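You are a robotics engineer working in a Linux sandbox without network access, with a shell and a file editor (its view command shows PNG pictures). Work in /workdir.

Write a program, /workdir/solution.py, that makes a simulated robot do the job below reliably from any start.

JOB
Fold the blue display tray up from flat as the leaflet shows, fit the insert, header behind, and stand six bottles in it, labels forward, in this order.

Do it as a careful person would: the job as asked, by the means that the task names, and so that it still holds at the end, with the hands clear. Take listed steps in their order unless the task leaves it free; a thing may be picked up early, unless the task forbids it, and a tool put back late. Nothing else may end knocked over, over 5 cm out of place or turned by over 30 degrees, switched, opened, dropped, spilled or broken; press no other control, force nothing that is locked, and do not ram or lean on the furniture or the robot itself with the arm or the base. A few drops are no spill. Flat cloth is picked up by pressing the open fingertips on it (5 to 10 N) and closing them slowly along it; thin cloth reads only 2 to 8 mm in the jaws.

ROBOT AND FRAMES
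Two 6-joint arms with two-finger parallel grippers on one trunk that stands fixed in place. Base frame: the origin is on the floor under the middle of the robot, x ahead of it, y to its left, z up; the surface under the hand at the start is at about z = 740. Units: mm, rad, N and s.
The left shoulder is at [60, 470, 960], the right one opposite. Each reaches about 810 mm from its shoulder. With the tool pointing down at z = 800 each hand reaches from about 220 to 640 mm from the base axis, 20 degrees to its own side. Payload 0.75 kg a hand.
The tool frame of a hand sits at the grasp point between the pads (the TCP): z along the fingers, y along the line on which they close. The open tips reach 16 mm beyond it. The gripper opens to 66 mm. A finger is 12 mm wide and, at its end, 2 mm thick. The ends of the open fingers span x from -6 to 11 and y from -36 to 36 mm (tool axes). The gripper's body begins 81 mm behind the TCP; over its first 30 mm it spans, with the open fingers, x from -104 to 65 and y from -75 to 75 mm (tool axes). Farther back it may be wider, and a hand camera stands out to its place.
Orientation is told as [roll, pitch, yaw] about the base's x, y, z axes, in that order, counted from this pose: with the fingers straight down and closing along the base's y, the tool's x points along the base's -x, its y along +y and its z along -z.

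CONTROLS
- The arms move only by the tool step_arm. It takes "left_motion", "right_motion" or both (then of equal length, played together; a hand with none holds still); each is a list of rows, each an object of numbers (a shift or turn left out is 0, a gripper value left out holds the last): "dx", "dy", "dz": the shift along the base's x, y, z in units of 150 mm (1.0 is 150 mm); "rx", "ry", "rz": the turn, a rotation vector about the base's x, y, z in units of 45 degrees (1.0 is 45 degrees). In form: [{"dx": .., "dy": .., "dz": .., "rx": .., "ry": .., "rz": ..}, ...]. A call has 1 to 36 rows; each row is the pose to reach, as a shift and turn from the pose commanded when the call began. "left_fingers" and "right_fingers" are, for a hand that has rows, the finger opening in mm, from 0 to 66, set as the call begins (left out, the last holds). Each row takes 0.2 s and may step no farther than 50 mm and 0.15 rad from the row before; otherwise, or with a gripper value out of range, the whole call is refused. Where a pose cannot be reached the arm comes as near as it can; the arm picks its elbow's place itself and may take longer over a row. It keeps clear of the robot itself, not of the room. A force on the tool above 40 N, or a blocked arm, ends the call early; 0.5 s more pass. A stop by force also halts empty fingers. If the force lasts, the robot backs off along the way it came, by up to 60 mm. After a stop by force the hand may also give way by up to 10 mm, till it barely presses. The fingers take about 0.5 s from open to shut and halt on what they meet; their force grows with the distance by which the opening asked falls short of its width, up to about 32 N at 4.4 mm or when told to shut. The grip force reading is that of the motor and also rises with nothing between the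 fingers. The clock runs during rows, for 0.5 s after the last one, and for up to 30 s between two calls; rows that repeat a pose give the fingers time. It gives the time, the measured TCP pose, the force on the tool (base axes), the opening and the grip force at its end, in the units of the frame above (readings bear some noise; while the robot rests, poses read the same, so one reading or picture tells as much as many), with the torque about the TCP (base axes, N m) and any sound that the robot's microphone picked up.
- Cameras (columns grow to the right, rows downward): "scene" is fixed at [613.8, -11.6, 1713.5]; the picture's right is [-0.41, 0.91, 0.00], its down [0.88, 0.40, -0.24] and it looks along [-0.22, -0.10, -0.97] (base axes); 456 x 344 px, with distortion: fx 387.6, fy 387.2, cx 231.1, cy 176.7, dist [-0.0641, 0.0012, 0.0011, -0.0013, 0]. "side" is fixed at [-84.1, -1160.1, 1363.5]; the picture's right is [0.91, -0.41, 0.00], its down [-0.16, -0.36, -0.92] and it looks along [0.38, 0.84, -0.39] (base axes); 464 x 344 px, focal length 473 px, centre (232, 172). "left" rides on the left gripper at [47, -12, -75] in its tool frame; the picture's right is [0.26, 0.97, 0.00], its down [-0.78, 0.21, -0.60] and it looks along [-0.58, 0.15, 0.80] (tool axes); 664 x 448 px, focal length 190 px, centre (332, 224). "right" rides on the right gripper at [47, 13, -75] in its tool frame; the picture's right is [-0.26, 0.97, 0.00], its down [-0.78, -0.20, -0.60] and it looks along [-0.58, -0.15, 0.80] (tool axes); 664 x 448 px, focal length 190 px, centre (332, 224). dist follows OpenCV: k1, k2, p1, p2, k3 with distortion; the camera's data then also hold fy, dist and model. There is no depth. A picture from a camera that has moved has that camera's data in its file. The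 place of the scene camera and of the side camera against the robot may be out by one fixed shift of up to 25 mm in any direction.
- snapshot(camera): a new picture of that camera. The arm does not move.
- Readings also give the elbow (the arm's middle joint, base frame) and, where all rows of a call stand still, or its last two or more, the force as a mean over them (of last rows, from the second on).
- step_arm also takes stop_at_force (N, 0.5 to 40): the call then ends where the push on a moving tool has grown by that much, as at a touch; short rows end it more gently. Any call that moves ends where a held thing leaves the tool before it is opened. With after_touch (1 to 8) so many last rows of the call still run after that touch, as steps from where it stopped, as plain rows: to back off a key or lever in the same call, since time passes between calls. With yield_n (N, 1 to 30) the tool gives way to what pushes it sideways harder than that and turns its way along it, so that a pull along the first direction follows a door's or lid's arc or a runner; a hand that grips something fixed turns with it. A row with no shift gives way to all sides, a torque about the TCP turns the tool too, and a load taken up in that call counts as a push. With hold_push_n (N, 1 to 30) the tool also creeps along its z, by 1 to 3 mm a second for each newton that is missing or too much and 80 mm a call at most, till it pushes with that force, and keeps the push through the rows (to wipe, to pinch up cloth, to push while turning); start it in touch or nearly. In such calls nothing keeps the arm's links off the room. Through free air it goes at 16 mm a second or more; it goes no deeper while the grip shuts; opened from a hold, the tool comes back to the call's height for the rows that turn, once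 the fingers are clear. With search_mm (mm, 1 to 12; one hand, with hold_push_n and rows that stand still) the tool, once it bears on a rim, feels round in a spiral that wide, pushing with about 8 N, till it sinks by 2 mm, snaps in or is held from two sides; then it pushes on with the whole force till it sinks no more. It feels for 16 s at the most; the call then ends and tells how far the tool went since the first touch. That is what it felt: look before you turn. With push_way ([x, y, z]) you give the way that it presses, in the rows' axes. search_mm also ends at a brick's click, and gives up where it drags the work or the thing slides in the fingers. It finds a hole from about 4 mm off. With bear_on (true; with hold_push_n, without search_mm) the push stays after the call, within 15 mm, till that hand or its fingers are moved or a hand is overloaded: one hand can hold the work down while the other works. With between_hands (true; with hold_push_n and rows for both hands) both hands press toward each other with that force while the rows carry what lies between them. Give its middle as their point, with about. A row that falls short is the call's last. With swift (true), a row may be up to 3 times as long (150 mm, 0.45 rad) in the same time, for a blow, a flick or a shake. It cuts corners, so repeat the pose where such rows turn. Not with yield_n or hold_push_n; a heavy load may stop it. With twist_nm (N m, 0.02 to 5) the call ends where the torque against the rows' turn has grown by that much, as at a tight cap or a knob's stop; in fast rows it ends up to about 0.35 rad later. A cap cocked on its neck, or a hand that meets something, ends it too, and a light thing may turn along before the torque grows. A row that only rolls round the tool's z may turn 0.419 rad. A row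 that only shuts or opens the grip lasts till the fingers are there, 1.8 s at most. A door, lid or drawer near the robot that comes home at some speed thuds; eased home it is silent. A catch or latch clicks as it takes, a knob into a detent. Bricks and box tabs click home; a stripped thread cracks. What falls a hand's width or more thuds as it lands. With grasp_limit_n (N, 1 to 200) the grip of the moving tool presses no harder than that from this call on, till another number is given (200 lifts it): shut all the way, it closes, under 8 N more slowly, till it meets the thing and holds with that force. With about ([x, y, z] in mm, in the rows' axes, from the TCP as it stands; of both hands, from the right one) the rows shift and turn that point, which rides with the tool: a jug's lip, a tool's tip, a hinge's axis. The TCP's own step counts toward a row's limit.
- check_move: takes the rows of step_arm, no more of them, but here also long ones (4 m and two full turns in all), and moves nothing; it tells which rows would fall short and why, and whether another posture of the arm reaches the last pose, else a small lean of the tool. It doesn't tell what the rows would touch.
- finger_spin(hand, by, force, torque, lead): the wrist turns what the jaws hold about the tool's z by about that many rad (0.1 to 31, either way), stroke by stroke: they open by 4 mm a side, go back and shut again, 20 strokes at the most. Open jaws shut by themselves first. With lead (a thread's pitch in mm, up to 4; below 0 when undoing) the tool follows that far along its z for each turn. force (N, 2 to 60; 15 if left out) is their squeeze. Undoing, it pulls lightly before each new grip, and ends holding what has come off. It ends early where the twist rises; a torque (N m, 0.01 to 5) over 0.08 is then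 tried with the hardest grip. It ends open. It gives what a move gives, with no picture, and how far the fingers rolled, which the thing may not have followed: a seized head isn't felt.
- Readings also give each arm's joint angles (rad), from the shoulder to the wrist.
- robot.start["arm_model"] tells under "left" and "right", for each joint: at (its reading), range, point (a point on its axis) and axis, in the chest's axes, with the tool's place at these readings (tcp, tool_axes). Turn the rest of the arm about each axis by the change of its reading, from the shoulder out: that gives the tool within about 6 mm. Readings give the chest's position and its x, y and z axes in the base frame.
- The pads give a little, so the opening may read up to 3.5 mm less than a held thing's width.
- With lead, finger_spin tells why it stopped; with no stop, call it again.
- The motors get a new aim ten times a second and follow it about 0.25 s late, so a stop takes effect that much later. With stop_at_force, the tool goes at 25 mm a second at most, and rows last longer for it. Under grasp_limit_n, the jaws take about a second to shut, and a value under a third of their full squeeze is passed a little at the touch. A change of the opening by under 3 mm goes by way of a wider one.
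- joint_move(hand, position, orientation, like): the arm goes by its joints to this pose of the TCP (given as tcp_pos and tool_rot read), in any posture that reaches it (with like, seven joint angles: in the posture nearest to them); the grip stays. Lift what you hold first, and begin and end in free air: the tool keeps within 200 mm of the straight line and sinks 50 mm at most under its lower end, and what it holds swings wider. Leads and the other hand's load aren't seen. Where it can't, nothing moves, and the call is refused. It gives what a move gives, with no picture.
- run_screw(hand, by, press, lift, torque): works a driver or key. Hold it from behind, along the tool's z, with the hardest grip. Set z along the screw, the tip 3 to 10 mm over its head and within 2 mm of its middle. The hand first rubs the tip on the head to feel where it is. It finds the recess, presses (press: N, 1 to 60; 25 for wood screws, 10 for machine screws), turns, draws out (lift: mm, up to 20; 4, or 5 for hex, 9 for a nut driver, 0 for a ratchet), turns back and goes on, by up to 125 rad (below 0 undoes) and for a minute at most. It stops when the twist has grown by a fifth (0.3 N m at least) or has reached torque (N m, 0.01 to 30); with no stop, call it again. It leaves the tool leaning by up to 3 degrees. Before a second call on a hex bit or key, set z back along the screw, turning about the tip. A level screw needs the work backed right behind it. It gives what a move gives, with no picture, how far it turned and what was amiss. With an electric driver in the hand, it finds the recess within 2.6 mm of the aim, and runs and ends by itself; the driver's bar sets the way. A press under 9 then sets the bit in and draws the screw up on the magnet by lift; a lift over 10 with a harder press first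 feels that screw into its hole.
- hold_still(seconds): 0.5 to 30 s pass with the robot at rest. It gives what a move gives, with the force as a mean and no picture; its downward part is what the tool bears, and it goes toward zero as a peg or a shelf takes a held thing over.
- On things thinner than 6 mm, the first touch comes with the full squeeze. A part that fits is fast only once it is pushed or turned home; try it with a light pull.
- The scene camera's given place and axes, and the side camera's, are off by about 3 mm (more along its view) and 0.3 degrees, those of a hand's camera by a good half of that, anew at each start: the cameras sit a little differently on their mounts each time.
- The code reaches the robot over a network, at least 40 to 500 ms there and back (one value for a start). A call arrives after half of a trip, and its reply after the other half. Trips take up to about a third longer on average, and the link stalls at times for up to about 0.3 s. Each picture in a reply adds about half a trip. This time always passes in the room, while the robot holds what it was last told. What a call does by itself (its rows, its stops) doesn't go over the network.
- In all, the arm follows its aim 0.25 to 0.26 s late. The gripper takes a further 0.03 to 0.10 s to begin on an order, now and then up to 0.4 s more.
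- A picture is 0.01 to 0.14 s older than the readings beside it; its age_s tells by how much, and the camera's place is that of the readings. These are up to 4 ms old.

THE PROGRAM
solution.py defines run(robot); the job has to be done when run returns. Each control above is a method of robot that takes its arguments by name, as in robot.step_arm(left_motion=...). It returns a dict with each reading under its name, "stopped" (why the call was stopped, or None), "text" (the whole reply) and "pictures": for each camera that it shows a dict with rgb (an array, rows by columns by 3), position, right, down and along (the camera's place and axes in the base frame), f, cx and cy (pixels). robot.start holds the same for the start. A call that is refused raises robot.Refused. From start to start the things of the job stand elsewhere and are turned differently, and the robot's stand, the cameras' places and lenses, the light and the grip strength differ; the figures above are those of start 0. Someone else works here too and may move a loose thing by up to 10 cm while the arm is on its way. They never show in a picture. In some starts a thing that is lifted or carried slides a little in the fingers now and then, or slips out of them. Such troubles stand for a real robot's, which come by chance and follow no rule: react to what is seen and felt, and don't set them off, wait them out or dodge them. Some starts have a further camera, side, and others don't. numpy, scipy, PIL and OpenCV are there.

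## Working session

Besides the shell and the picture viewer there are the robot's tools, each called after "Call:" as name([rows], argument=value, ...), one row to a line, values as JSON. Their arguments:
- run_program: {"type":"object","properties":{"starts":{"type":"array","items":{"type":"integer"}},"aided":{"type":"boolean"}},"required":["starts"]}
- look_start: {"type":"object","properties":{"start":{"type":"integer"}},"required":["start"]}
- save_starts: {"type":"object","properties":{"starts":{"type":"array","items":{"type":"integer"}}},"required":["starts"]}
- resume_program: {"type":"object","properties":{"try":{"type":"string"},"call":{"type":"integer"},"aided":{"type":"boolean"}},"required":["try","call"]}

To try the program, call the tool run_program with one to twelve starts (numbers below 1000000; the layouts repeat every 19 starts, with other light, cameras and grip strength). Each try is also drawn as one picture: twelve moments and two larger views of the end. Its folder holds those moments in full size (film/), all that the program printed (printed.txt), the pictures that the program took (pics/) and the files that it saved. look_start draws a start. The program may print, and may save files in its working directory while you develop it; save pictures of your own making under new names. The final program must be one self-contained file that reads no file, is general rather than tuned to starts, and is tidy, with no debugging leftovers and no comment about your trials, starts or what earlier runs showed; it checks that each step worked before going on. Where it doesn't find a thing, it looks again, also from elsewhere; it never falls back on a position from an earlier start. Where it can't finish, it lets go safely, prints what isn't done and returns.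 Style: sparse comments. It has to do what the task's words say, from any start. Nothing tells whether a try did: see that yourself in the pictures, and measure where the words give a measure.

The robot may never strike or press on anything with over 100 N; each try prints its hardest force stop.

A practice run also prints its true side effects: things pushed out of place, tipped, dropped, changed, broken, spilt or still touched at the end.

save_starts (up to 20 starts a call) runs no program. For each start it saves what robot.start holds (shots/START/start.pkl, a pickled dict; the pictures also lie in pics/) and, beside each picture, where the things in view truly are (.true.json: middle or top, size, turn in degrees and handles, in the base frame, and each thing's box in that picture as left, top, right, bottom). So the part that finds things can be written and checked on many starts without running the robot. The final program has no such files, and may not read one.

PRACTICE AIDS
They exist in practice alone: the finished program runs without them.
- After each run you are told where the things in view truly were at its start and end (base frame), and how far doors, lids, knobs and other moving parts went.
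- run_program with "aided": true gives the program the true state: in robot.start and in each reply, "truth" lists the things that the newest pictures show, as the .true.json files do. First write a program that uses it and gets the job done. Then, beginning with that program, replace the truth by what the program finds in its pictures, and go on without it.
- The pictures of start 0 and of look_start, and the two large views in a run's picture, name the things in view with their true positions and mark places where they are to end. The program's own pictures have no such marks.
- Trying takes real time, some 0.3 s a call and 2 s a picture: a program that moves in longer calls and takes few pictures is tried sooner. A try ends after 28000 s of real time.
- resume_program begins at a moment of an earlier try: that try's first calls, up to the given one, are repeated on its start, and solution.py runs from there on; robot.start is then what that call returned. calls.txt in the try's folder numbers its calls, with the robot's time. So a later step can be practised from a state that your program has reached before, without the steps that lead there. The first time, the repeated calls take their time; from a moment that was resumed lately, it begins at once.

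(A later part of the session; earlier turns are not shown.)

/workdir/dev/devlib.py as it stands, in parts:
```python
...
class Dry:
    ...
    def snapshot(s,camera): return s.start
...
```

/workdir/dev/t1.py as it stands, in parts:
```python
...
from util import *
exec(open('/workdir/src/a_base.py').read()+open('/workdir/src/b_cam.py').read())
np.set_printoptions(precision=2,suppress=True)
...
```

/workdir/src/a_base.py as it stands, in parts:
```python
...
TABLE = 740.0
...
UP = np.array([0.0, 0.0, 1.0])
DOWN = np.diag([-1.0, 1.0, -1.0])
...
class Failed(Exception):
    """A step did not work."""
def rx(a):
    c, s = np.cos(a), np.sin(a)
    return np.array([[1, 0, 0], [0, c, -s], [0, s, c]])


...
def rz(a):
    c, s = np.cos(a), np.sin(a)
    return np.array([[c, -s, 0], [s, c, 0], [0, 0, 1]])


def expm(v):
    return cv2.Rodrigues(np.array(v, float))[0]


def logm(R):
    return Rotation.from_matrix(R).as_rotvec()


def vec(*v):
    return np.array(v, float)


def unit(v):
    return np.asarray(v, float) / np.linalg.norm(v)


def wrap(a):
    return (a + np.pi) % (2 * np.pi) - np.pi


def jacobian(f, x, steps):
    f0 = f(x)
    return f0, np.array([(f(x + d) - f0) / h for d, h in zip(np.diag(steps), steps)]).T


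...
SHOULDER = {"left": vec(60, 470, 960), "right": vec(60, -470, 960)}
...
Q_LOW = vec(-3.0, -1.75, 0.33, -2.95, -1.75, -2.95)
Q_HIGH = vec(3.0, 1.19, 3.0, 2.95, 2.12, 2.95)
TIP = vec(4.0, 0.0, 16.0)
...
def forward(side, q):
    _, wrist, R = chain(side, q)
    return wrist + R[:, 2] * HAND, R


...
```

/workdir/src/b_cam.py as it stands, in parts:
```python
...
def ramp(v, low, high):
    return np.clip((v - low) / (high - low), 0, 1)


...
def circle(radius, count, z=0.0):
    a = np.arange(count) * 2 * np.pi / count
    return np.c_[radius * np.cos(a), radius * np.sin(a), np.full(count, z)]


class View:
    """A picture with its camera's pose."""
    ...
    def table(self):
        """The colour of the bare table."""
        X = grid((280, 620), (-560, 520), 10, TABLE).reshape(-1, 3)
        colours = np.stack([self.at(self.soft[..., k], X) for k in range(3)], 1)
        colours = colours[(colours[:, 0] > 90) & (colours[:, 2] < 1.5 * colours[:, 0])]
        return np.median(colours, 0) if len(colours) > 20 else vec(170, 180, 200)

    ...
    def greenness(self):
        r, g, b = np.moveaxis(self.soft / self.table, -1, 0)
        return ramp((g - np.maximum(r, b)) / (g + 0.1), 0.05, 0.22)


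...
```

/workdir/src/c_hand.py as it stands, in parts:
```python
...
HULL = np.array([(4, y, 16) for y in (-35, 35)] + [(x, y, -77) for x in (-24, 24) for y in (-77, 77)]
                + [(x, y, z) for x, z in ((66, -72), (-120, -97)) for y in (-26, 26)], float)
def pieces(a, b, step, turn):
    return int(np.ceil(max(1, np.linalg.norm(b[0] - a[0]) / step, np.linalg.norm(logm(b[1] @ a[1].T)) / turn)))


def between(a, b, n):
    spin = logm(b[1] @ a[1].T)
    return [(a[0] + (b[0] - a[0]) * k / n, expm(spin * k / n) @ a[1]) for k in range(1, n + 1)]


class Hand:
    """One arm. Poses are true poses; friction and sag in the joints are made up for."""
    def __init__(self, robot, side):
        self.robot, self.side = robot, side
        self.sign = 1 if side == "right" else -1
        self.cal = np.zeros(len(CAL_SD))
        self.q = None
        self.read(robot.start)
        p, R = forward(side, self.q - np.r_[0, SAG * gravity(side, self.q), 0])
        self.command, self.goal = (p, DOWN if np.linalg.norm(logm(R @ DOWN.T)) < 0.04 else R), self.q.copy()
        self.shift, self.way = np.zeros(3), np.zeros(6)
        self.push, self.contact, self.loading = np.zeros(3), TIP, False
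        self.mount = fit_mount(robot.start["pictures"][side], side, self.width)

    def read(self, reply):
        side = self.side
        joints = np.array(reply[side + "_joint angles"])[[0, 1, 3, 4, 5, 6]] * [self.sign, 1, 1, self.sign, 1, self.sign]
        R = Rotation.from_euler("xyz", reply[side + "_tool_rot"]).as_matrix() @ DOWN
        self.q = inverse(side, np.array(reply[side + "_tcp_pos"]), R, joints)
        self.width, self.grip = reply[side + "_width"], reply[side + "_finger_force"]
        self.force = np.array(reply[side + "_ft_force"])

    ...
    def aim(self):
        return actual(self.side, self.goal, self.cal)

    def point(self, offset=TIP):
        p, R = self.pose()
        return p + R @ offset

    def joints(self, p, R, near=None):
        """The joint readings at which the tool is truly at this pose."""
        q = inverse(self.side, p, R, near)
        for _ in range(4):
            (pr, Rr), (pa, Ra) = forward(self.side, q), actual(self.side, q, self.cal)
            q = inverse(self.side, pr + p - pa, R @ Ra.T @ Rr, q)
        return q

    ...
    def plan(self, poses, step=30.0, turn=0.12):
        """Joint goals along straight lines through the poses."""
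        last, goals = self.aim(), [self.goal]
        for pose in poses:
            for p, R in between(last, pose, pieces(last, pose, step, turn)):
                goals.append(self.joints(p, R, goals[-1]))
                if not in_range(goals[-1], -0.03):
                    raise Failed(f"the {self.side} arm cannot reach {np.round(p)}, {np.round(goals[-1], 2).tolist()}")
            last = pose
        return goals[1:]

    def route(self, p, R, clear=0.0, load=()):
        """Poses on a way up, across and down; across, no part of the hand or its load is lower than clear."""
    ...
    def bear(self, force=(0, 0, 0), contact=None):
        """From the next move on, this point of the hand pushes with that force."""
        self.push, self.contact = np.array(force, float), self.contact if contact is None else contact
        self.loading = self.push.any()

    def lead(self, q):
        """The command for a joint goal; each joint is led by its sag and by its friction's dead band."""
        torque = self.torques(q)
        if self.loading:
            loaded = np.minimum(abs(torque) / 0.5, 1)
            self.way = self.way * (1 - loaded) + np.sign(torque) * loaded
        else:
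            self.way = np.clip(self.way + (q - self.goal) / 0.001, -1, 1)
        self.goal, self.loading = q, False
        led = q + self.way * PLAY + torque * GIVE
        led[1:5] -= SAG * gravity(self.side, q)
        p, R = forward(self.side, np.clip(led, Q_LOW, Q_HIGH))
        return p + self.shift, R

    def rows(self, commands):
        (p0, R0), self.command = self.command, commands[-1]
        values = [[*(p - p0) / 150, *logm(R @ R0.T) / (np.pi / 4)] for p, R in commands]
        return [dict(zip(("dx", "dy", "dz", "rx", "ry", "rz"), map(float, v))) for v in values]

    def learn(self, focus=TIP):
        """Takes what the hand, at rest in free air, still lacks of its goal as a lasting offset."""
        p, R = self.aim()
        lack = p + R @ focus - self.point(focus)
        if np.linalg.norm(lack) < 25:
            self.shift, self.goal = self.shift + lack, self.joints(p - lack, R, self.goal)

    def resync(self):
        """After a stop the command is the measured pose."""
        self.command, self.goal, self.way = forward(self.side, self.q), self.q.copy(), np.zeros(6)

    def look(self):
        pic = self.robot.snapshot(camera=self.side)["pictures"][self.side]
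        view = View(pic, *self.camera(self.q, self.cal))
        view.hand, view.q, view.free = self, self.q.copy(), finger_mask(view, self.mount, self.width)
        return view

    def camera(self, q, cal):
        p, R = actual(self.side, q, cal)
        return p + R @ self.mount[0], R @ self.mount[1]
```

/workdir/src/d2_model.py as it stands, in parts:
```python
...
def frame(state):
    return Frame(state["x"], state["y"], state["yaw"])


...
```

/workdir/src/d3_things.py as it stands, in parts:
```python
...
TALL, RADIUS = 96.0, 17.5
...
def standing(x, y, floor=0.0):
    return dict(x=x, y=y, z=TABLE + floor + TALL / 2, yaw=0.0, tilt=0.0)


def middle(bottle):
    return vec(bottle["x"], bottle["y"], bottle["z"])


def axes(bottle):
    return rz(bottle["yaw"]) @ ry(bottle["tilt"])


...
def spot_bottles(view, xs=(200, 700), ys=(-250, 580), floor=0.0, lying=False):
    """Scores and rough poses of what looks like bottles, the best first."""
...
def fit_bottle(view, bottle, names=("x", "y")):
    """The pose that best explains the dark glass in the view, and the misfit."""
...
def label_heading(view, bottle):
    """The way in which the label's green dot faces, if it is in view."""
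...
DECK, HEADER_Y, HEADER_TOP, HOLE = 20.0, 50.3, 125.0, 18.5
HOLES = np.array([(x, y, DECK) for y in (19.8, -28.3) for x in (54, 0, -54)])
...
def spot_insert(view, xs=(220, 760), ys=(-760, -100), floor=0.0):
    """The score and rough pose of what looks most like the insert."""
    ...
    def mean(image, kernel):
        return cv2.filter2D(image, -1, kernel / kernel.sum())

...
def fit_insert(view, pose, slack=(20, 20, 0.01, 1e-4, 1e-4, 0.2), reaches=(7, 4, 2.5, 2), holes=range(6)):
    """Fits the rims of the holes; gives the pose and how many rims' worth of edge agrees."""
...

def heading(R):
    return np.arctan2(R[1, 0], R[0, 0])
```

```bash
cd /workdir; python3 - <<'E'
s=open('src/c_hand.py').read()
s=s.replace("        self.shift, self.way = np.zeros(3), np.zeros(6)\n","        self.way = np.zeros(6)\n")
s=s.replace("""        p, R = forward(self.side, np.clip(led, Q_LOW, Q_HIGH))
        return p + self.shift, R
""","""        return forward(self.side, np.clip(led, Q_LOW, Q_HIGH))
""")
a=s.index('    def learn(self');b=s.index('    def look(self')
s=s[:a]+'''    def learn(self, focus=TIP):
        """Takes what the hand, at rest in free air, still lacks of its goal as an error of the command."""
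        (p, R), (p1, R1) = self.aim(), self.pose()
        if np.linalg.norm(logm(R @ R1.T)) < 0.02:
            p1, R1 = p1 + (R1 - R) @ focus, R
        if np.linalg.norm(p1 - p) < 30:
            self.command = self.command[0] + p1 - p, R1 @ R.T @ self.command[1]
            self.goal = self.joints(p1, R1, self.goal)

    def resync(self):
        """After a stop the command is the measured pose."""
        self.command, self.goal, self.way = forward(self.side, self.q), self.q.copy(), np.zeros(6)
        self.bear()

    def lag(self):
        """How far the fingertips stand above their goal."""
        p, R = self.aim()
        return (self.point() - p - R @ TIP)[2]

    def bearing(self, p):
        """The heading from the shoulder to a point."""
        return np.arctan2(*(p - SHOULDER[self.side])[1::-1])

    def glide(self, first, last, pivot):
        """The room and the poses of the best level way: the pivot goes straight, the hand turns about the upright."""
        a, b = (p + R @ pivot for p, R in (first, last))
        turn, ways = heading(last[1] @ first[1].T), []
        for spin in (turn, turn - 2 * np.pi * np.sign(turn + 1e-9)):
            turned = [(t, rz(spin * ramp(t, 0.15, 0.9)) @ first[1]) for t in np.linspace(0, 1, 5 + int(abs(spin) / 0.3))]
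            poses = [(a + (b - a) * t - R @ pivot, R) for t, R in turned[:-1]] + [last]
            jump = abs(np.diff([self.joints(*pose)[5] for pose in poses])).max()
            ways.append((self.room(*poses) - (jump > 2) - 0.001 * abs(spin), poses))
            if ways[0][0] > 0.05:
                break
        return max(ways, key=lambda way: way[0])

'''+s[b:]
s=s.replace('''{np.round(p)}, {np.round(goals[-1], 2).tolist()}")''','''{np.round(p)}")''')
open('src/c_hand.py','w').write(s)
s=open('src/d3_things.py').read()
a=s.index('\n\ndef heading(');h=s[a:];open('src/d3_things.py','w').write(s[:a])
s=open('src/a_base.py').read()
s=s.replace('\n\ndef jacobian',h+'\n\ndef jacobian');open('src/a_base.py','w').write(s)
E
cat > src/e_rig.py <<'E'


# ---------------------------------------------------------------- moving

def tool(yaw=0.0, lean=0.0, toward=None):
    """Fingers down and closing along yaw + 90 degrees, then leaned so that they point toward a heading."""
    toward = yaw if toward is None else toward
    return expm(lean * vec(np.sin(toward), -np.cos(toward), 0)) @ rz(yaw) @ DOWN


def above(pose, height):
    return pose[0] + UP * height, pose[1]


class Rig:
    def __init__(self, robot):
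        self.robot = robot
        self.left, self.right = self.hands = [Hand(robot, "left"), Hand(robot, "right")]
        self.clicks = 0

    def move(self, hand, *poses, fingers=None, step=30.0, turn=0.11, rest=1, learn=False, **options):
        """Moves a hand along straight lines through the poses."""
        goals, commands = hand.plan(poses, step, turn), [hand.command]
        for goal in goals + goals[-1:] * rest:
            command = hand.lead(goal)
            commands += between(commands[-1], command, pieces(commands[-1], command, 48, 0.14))
        if fingers is not None:
            options[hand.side + "_fingers"] = float(fingers)
        for first in range(1, len(commands), 36):
            reply = self.robot.step_arm(**{hand.side + "_motion": hand.rows(commands[first:first + 36])}, **options)
            self.clicks += str(reply.get("heard")).count("click")
            for each in self.hands:
                each.read(reply)
                if reply["stopped"]:
                    each.resync()
            if reply["stopped"]:
                raise Failed(reply["stopped"])
            if "out of reach" in reply["text"]:
                hand.resync()
                raise Failed(f"the {hand.side} arm fell short")
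        if learn:
            hand.learn()

    def travel(self, hand, p, R, clear=0.0, load=(), **options):
        self.move(hand, *hand.route(p, R, clear, load), step=42, turn=0.13, learn=True, **options)

    def place(self, hand, p, R, tolerance=1.0, focus=TIP, **options):
        """Goes to a pose in free air and corrects till it is there."""
        self.move(hand, (p, R), **options)
        for _ in range(4):
            hand.learn(focus)
            if np.linalg.norm(hand.point(focus) - p - R @ focus) < tolerance:
                break
            self.move(hand, (p, R), rest=0)

    def home(self, hand):
        self.travel(hand, vec(250, -560 * hand.sign, TABLE + 230), DOWN, 150, fingers=66, grasp_limit_n=200)

    def gaze(self, hand, target, distance, yaw=None, lean=0.0, toward=0.0, clear=140.0):
        """Takes a picture of a point; the hand leans outward as far as it needs to."""
        out = hand.bearing(target)
        yaw = out if yaw is None else yaw
        for more in np.arange(0, 1.1, 0.08):
            R = tool(0, more, out) @ DOWN @ tool(yaw, lean, toward)
            ray = R @ unit([-0.12, 0, 1])
            p = target - ray * distance - R @ hand.mount[0]
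            p += ray * min((p[2] + HULL @ R[2]).min() - TABLE - clear, 0) / -ray[2]
            if hand.room((p, R)) > 0.06:
                self.travel(hand, p, R, clear, fingers=66, grasp_limit_n=200, rest=2)
                return hand.look()
        raise Failed(f"the {hand.side} hand cannot look at {np.round(target)}")

    def scene(self):
        return View(self.robot.snapshot(camera="scene")["pictures"]["scene"])
E
cat > src/g_bottles.py <<'E'


# ---------------------------------------------------------------- handling bottles

ROW = [vec(x, y, TABLE + TALL / 2) for y in (440, 500) for x in range(298, 620, 62)]
CAP_GRIP = vec(4, 0, 7.5)


def apart(a, b):
    return np.linalg.norm((a - b)[:2])


def off_line(p, a, b):
    p, a, b = p[:2], a[:2], b[:2]
    return np.linalg.norm(p - a - (b - a) * np.clip((p - a) @ (b - a) / ((b - a) @ (b - a) + 1e-9), 0, 1))


class Grip:
    """How a bottle sits in the hand: the tool's lean when it is upright, and its middle in the tool's frame."""

    def __init__(self, lean, offset=None):
        self.lean = lean
        self.offset = CAP_GRIP - tool(0, lean)[2] * 41 if offset is None else offset
        self.foot = self.offset - tool(0, lean)[2] * TALL / 2

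    def pose(self, p, yaw):
        R = tool(yaw, self.lean)
        return p - R @ self.offset, R


class Bottles:
    def __init__(self, rig):
        self.rig, self.hand = rig, rig.left
        self.loose, self.grip = [], None

    def confirmed(self, view, near=None, reach=130, **how):
        limits = {} if near is None else dict(xs=(near[0] - reach, near[0] + reach), ys=(near[1] - reach, near[1] + reach))
        fits = [fit_bottle(view, bottle) for _, bottle in spot_bottles(view, **limits, **how)[:9]]
        return [middle(bottle) for bottle, misfit in fits if misfit < 0.17]

    def survey(self, count, spots):
        """Looks from place after place till that many bottles stand on the table."""
        self.loose = []
        for x, y in [*spots, (330, 200), (540, 200), (340, 420), (560, 420), (330, 0), (560, 30), (450, 300)]:
            for p in self.confirmed(self.rig.gaze(self.hand, vec(x, y, TABLE + 60), 300, 0.0)):
                if all(apart(p, other) > 28 for other in self.loose):
                    self.loose.append(p)
            log("survey", np.array(self.loose)[:, :2].tolist() if self.loose else None)
            if len(self.loose) >= count:
                return
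        raise Failed(f"only {len(self.loose)} of {count} bottles were found")

    def hover(self, k, grip, yaw):
        """Looks at a bottle from just over its cap and renews its place."""
        rig, hand = self.rig, self.hand
        rig.travel(hand, *above(grip.pose(self.loose[k], yaw), 32), 106, fingers=46, grasp_limit_n=200, rest=2)
        view = hand.look()
        found = [p for p in self.confirmed(view, self.loose[k], 30) if apart(p, self.loose[k]) < 22]
        if not found:
            raise Failed("a bottle is not where it was")
        log("hover", found[0] - self.loose[k])
        self.loose[k] = found[0]
        return label_heading(view, standing(*found[0][:2]))

    def pick(self, k, grip, yaw):
        rig, hand = self.rig, self.hand
        pose = grip.pose(self.loose[k], yaw)
        rig.move(hand, above(pose, 22), above(pose, 10), learn=True, rest=0)
        rig.place(hand, *pose)
        rig.move(hand, pose, fingers=0, rest=3)
        log("picked", hand.width, hand.grip)
        if not 23 < hand.width < 30:
            raise Failed("the grip missed a bottle's cap")
        self.grip = grip
        return self.loose.pop(k)

    def check_grip(self):
        """Finds in a picture how the bottle sits in the hand."""
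        view, (p, R) = self.hand.look(), self.hand.pose()
        axis = R @ tool(0, self.grip.lean)[2]
        yaw = heading(R @ rz(-np.pi / 2)) - np.pi / 2 + np.pi / 2 if False else np.arctan2(-R[0, 1], R[1, 1])
        start = dict(zip("xyz", p + R @ self.grip.offset), yaw=yaw, tilt=np.arctan2(axis @ rz(yaw)[:, 0], axis[2]))
        bottle, misfit = fit_bottle(view, start, ("x", "y", "z", "tilt"))
        axis = axes(bottle)[:, 2] @ R
        grip = Grip(np.arctan2(-axis[0], -axis[2]), (middle(bottle) - p) @ R)
        log("grip", "%.3f %.3f" % (misfit, grip.lean - self.grip.lean), grip.offset - self.grip.offset, grip.foot - self.grip.foot)
        if misfit > 0.3 or self.hand.width < 20:
            raise Failed("the bottle is not in the hand")
        self.grip = grip
        return view, bottle

    def carry(self, goal, yaws, height):
        """Takes the bottle, with its foot at that height, to over the goal; gives the yaw chosen."""
        hand, grip = self.hand, self.grip
        p, R = hand.aim()
        level = TABLE + TALL / 2 + height
        first = grip.pose(vec(*(p + R @ grip.offset)[:2], level), np.arctan2(-R[0, 1], R[1, 1]))
        ways = [(hand.glide(first, grip.pose(vec(*goal[:2], level), yaw), grip.offset), yaw) for yaw in yaws]
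        (_, poses), yaw = max(ways, key=lambda way: min(way[0][0], 0.2))
        self.rig.move(hand, *poses, step=24, learn=True)
        return yaw

    def release(self, pose):
        self.rig.move(self.hand, pose, fingers=38, rest=2)
        self.grip = None
        self.rig.move(self.hand, above(pose, 36), rest=2)

    def set_down(self):
        """Stands the bottle in the hand on a free place of the row."""
        hand = self.hand
        here = hand.point(self.grip.offset)
        free = [p for p in ROW if all(apart(p, other) > 56 for other in self.loose)]
        slot = min(free, key=lambda p: apart(p, here) + 1000 * (p[1] > 450) + 300 * self.blocked(here, p))
        now = np.arctan2(-hand.aim()[1][0, 1], hand.aim()[1][1, 1])
        yaw = self.carry(slot, (now, -1.2, -0.6, 0.0, -1.8, 1.2), 110 if self.blocked(here, slot) else 13)
        self.check_grip()
        pose = self.grip.pose(slot, yaw)
        self.rig.move(hand, above(pose, 6), learn=True)
        self.rig.move(hand, above(pose, -4), step=5)
        log("down", hand.lag())
        self.release(above(pose, hand.lag() - 4.5))
        found = [p for p in self.confirmed(hand.look(), slot, 30) if apart(p, slot) < 22]
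        if not found:
            raise Failed("a bottle did not stay standing")
        self.loose.append(found[0])

    def blocked(self, a, b):
        return any(off_line(p, a, b) < 47 for p in self.loose if apart(p, a) > 1)

    def easy_grip(self, k):
        """The most upright grip that the arm can take and that keeps the fingers off the neighbours."""
        hand, p, best = self.hand, self.loose[k], (-9, None, None)
        for lean in np.arange(0.15, 1.06, 0.1):
            for turn in (0, -0.4, 0.4, -0.8, 0.8, -1.3, 1.3):
                grip, yaw = Grip(lean), hand.bearing(p) + turn
                pose, across = grip.pose(p, yaw), rz(yaw)[:, 1] * 30
                gap = min([off_line(other, p - across, p + across) for other in self.loose if other is not p] + [30])
                score = 5 * min(hand.room(pose, above(pose, 45)), 0.1) + gap / 30 - 0.5 * lean - 0.02 * abs(turn)
                best = max(best, (score, grip, yaw), key=lambda option: option[0])
        return best[1:]

    def clear_away(self):
        """Moves the bottles out of the room that the folding needs."""
        while any(p[1] < 385 for p in self.loose):
            k = max((k for k, p in enumerate(self.loose) if p[1] < 385), key=lambda k: self.loose[k][1])
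            grip, yaw = self.easy_grip(k)
            self.hover(k, grip, yaw)
            self.pick(k, grip, yaw)
            self.set_down()

    def pick_by_label(self, k):
        """Picks a bottle up with its label toward the hand's camera; gives the yaw at which it then faces heading pi."""
        hand, grip, label = self.hand, Grip(0.2), None
        for yaw in (0.0, 2.0, -2.0, 1.0, -1.0):
            label = self.hover(k, grip, yaw)
            if label is not None:
                break
        else:
            raise Failed("a bottle's label was not found")
        for _ in range(3):
            off = min((0, 0.1, -0.1, 0.2, -0.2, 0.3, -0.3),
                      key=lambda off: abs(off) - 20 * min(hand.room(grip.pose(self.loose[k], label + np.pi + off)), 0.06))
            if abs(wrap(label + np.pi + off - yaw)) < 0.12:
                break
            yaw = label + np.pi + off
            label = self.hover(k, grip, yaw) or label
        self.pick(k, grip, yaw)
        return wrap(yaw - label - np.pi)

    def stand_in(self, insert, hole, empty):
        """Stands the nearest bottle in a hole, its label away from the header."""
        rig, hand = self.rig, self.hand
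        k = min(range(len(self.loose)), key=lambda k: apart(self.loose[k], insert[0]))
        off = self.pick_by_label(k)

        def seat(insert):
            return insert[0] + insert[1] @ vec(*HOLES[hole, :2], TALL / 2), heading(insert[1]) + np.pi / 2 + off

        p, yaw = seat(insert)
        here, door = hand.point(self.grip.offset), insert[0] + insert[1] @ vec(-150, HOLES[hole, 1], 0)
        self.carry(door, [yaw], 110 if self.blocked(here, door) else 13)
        self.carry(p - insert[1][:, 0] * 40, [yaw], 60)
        for _ in range(3):
            view, bottle = self.check_grip()
            seen, rims = fit_insert(view, insert, (6, 6, 0.01, 1e-4, 1e-4, 0.02), holes=empty)
            label = label_heading(view, bottle)
            log("hole", hole, seen[0] - insert[0], "%.1f" % rims, label and np.degrees(wrap(label - heading(seen[1]) + np.pi / 2)))
            if rims < 0.55:
                raise Failed("the insert is not where it was")
            insert = seen
            p, yaw = seat(insert)
            pose = self.grip.pose(p, yaw)
            rig.move(hand, above(pose, 58), above(pose, DECK + 12), learn=True)
            rig.place(hand, *above(pose, DECK + 4), 0.5, self.grip.foot)
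            rig.move(hand, above(pose, DECK - 7), step=6)
            log("entered", hand.lag(), hand.point(self.grip.foot) - p)
            if hand.lag() < 3.5:
                rig.move(hand, above(pose, -3), step=8)
                log("seated", hand.lag(), hand.point(self.grip.foot) - p)
                self.release(above(pose, hand.lag() - 3.5))
                return insert
            rig.move(hand, above(pose, 58), above(self.grip.pose(p - insert[1][:, 0] * 40, yaw), 58), learn=True)
        raise Failed("a bottle does not go into its hole")
E
sed -i 's/yaw = heading(R @ rz(-np.pi \/ 2)) - np.pi \/ 2 + np.pi \/ 2 if False else np.arctan2(-R\[0, 1\], R\[1, 1\])/yaw = tool_yaw(R)/; s/np.arctan2(-R\[0, 1\], R\[1, 1\])/tool_yaw(R)/; s/np.arctan2(-hand.aim()\[1\]\[0, 1\], hand.aim()\[1\]\[1, 1\])/tool_yaw(hand.aim()[1])/' src/g_bottles.py
python3 - <<'E'
s=open('/workdir/src/e_rig.py').read()
s=s.replace('def above(','def tool_yaw(R):\n    return np.arctan2(-R[0, 1], R[1, 1])\n\n\ndef above(')
open('/workdir/src/e_rig.py','w').write(s)
E
cat > src/h_insert.py <<'E'


# ---------------------------------------------------------------- handling the insert

def level(x, y, yaw, floor=0.0):
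    return vec(x, y, TABLE + floor), rz(yaw)


class Insert:
    def __init__(self, rig):
        self.rig, self.hand = rig, rig.right
        self.pose, self.grip = None, None

    def find(self, near, hand=None, floor=0.0, holes=range(6)):
        """Looks for the insert about a point, from one side after another."""
        hand = hand or self.hand
        for dx, dy, turn in ((0, 0, 0), (0, 0, 1.4), (0, 90, -0.8), (0, -90, 0.8), (-90, 0, 0), (90, 0, 0)):
            target = vec(near[0] + dx, near[1] + dy, TABLE + DECK)
            view = self.rig.gaze(hand, target, 300, hand.bearing(target) + turn, clear=150)
            score, pose = spot_insert(view, (target[0] - 170, target[0] + 170), (target[1] - 170, target[1] + 170), floor)
            pose, rims = fit_insert(view, pose, holes=holes)
            log("insert", "%.1f %.1f %.1f" % (score, rims, np.degrees(heading(pose[1]))), pose[0])
            if rims > 0.66 * len(holes) and header_shown(view, pose):
                self.pose = pose
                return pose
            if rims > 0.3 * len(holes):
                near = pose[0]
        raise Failed("the insert was not found")

    def holding(self, pose, grip=None):
        offset, R = grip or self.grip
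        return pose[0] + pose[1] @ offset, pose[1] @ R

    def best_grip(self, goal):
        """The grip on the header that suits both the insert's place and the goal, with the room that it leaves."""
        options = []
        for flip in (0, np.pi):
            for along in (0, 22, -22, 44, -44):
                for lean in (0, 0.15, -0.15, 0.3, -0.3, 0.5, -0.5):
                    R = tool(flip, lean, 0)
                    grip = vec(along, HEADER_Y, HEADER_TOP - 27) - R @ TIP, R
                    room = self.hand.room(*[above(self.holding(pose, grip), up) for pose in (self.pose, goal) for up in (0, 62)])
                    options.append((min(room, 0.12) - 0.0006 * abs(along) - 0.05 * abs(lean), room, grip))
        return max(options, key=lambda option: option[0])[1:]

    def pick(self, grip):
        rig, hand = self.rig, self.hand
        for _ in range(3):
            rig.travel(hand, *above(self.holding(self.pose, grip), 50), 140, fingers=50, grasp_limit_n=200, rest=2)
            seen, rims = fit_insert(hand.look(), self.pose)
            log("over insert", seen[0] - self.pose[0], rims)
            if rims < 2:
                raise Failed("the insert is not where it was")
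            moved, self.pose = apart(seen[0], self.pose[0]), seen
            if moved < 8:
                break
        pose = self.holding(self.pose, grip)
        rig.move(hand, above(pose, 35), above(pose, 12), learn=True)
        rig.place(hand, *pose)
        rig.move(hand, pose, fingers=0, grasp_limit_n=15, rest=5)
        rig.move(hand, pose, fingers=0, grasp_limit_n=200)
        log("header", hand.width)
        self.grip = grip

    def check_grip(self):
        """Finds in a picture how the insert hangs in the hand."""
        view, (p, R) = self.hand.look(), self.hand.pose()
        spin = R @ self.grip[1].T
        (q, Q), rims = fit_insert(view, (p - spin @ self.grip[0], spin), (8, 4, 6, 0.03, 0.15, 0.03), (12, 7, 4, 2.5, 2))
        log("insert grip", rims, (p - q) @ Q - self.grip[0], np.degrees(logm(Q.T @ spin)))
        if rims < 2:
            raise Failed("the insert is not in the hand")
        self.grip = (p - q) @ Q, Q.T @ R

    def carry(self, goal, height):
        hand, (p, R) = self.hand, self.hand.aim()
        pivot = -self.grip[0] @ self.grip[1]
        first = self.holding(level(*(p + R @ pivot)[:2], heading(R @ self.grip[1].T), height))
        self.rig.move(hand, *hand.glide(first, self.holding(level(*goal[0][:2], heading(goal[1]), height)), pivot)[1], step=24, learn=True)

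    def release(self, goal):
        pose = self.holding(goal)
        self.rig.move(self.hand, above(pose, -4), step=8)
        log("insert down", self.hand.lag())
        pose = above(pose, self.hand.lag() - 4.5)
        self.rig.move(self.hand, pose, fingers=24, rest=2)
        self.grip, self.pose = None, goal
        self.rig.move(self.hand, above(pose, 50))

    def set_aside(self):
        """Puts the insert well to the right, turned as it will go into the tray as far as the arm allows."""
        goals = [level(400, -500, -np.pi / 2 + turn) for turn in (0, 0.8, -0.8, 1.6, -1.6)]
        goal = next((goal for goal in goals if self.best_grip(goal)[0] > 0.03), goals[0])
        self.pick(self.best_grip(goal)[1])
        self.carry(goal, 14)
        self.check_grip()
        self.release(goal)

    def fit(self, goal):
        """Lowers the insert into the tray."""
        rig, hand = self.rig, self.hand
        if self.best_grip(goal)[0] < 0.03:
            self.set_aside()
        self.pick(self.best_grip(goal)[1])
        self.carry(level(*(goal[0] + goal[1][:, 0] * 215)[:2], heading(goal[1])), 14)
        self.carry(goal, 60)
        self.check_grip()
        centre = -self.grip[0] @ self.grip[1]
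        for dx, dy in ((0, 0), (0, 2.5), (0, -2.5), (2.5, 0), (-2.5, 0)):
            pose = self.holding((goal[0] + goal[1] @ vec(dx, dy, 0), goal[1]))
            rig.place(hand, *above(pose, 53), 0.6, centre)
            rig.move(hand, above(pose, 36), step=6)
            log("insert entered", hand.lag(), hand.point(centre) - goal[0])
            if hand.lag() < 4:
                return self.release(goal)
            rig.move(hand, above(pose, 56))
        raise Failed("the insert does not go into the tray")
E
cat >> src/d3_things.py <<'E'


def header_shown(view, pose):
    """Whether the header's green dot is seen where this pose puts it."""
    return view.at(view.greenness(), pose[0] + (circle(9, 8) @ rx(np.pi / 2) + (0, HEADER_Y - 1, 63.5)) @ pose[1].T).mean() > 0.25
E
grep -n "rig.reply\|\.reply\|shift" src/*.py | grep -v "^src/f_fold"
```

```text
(no output)
```

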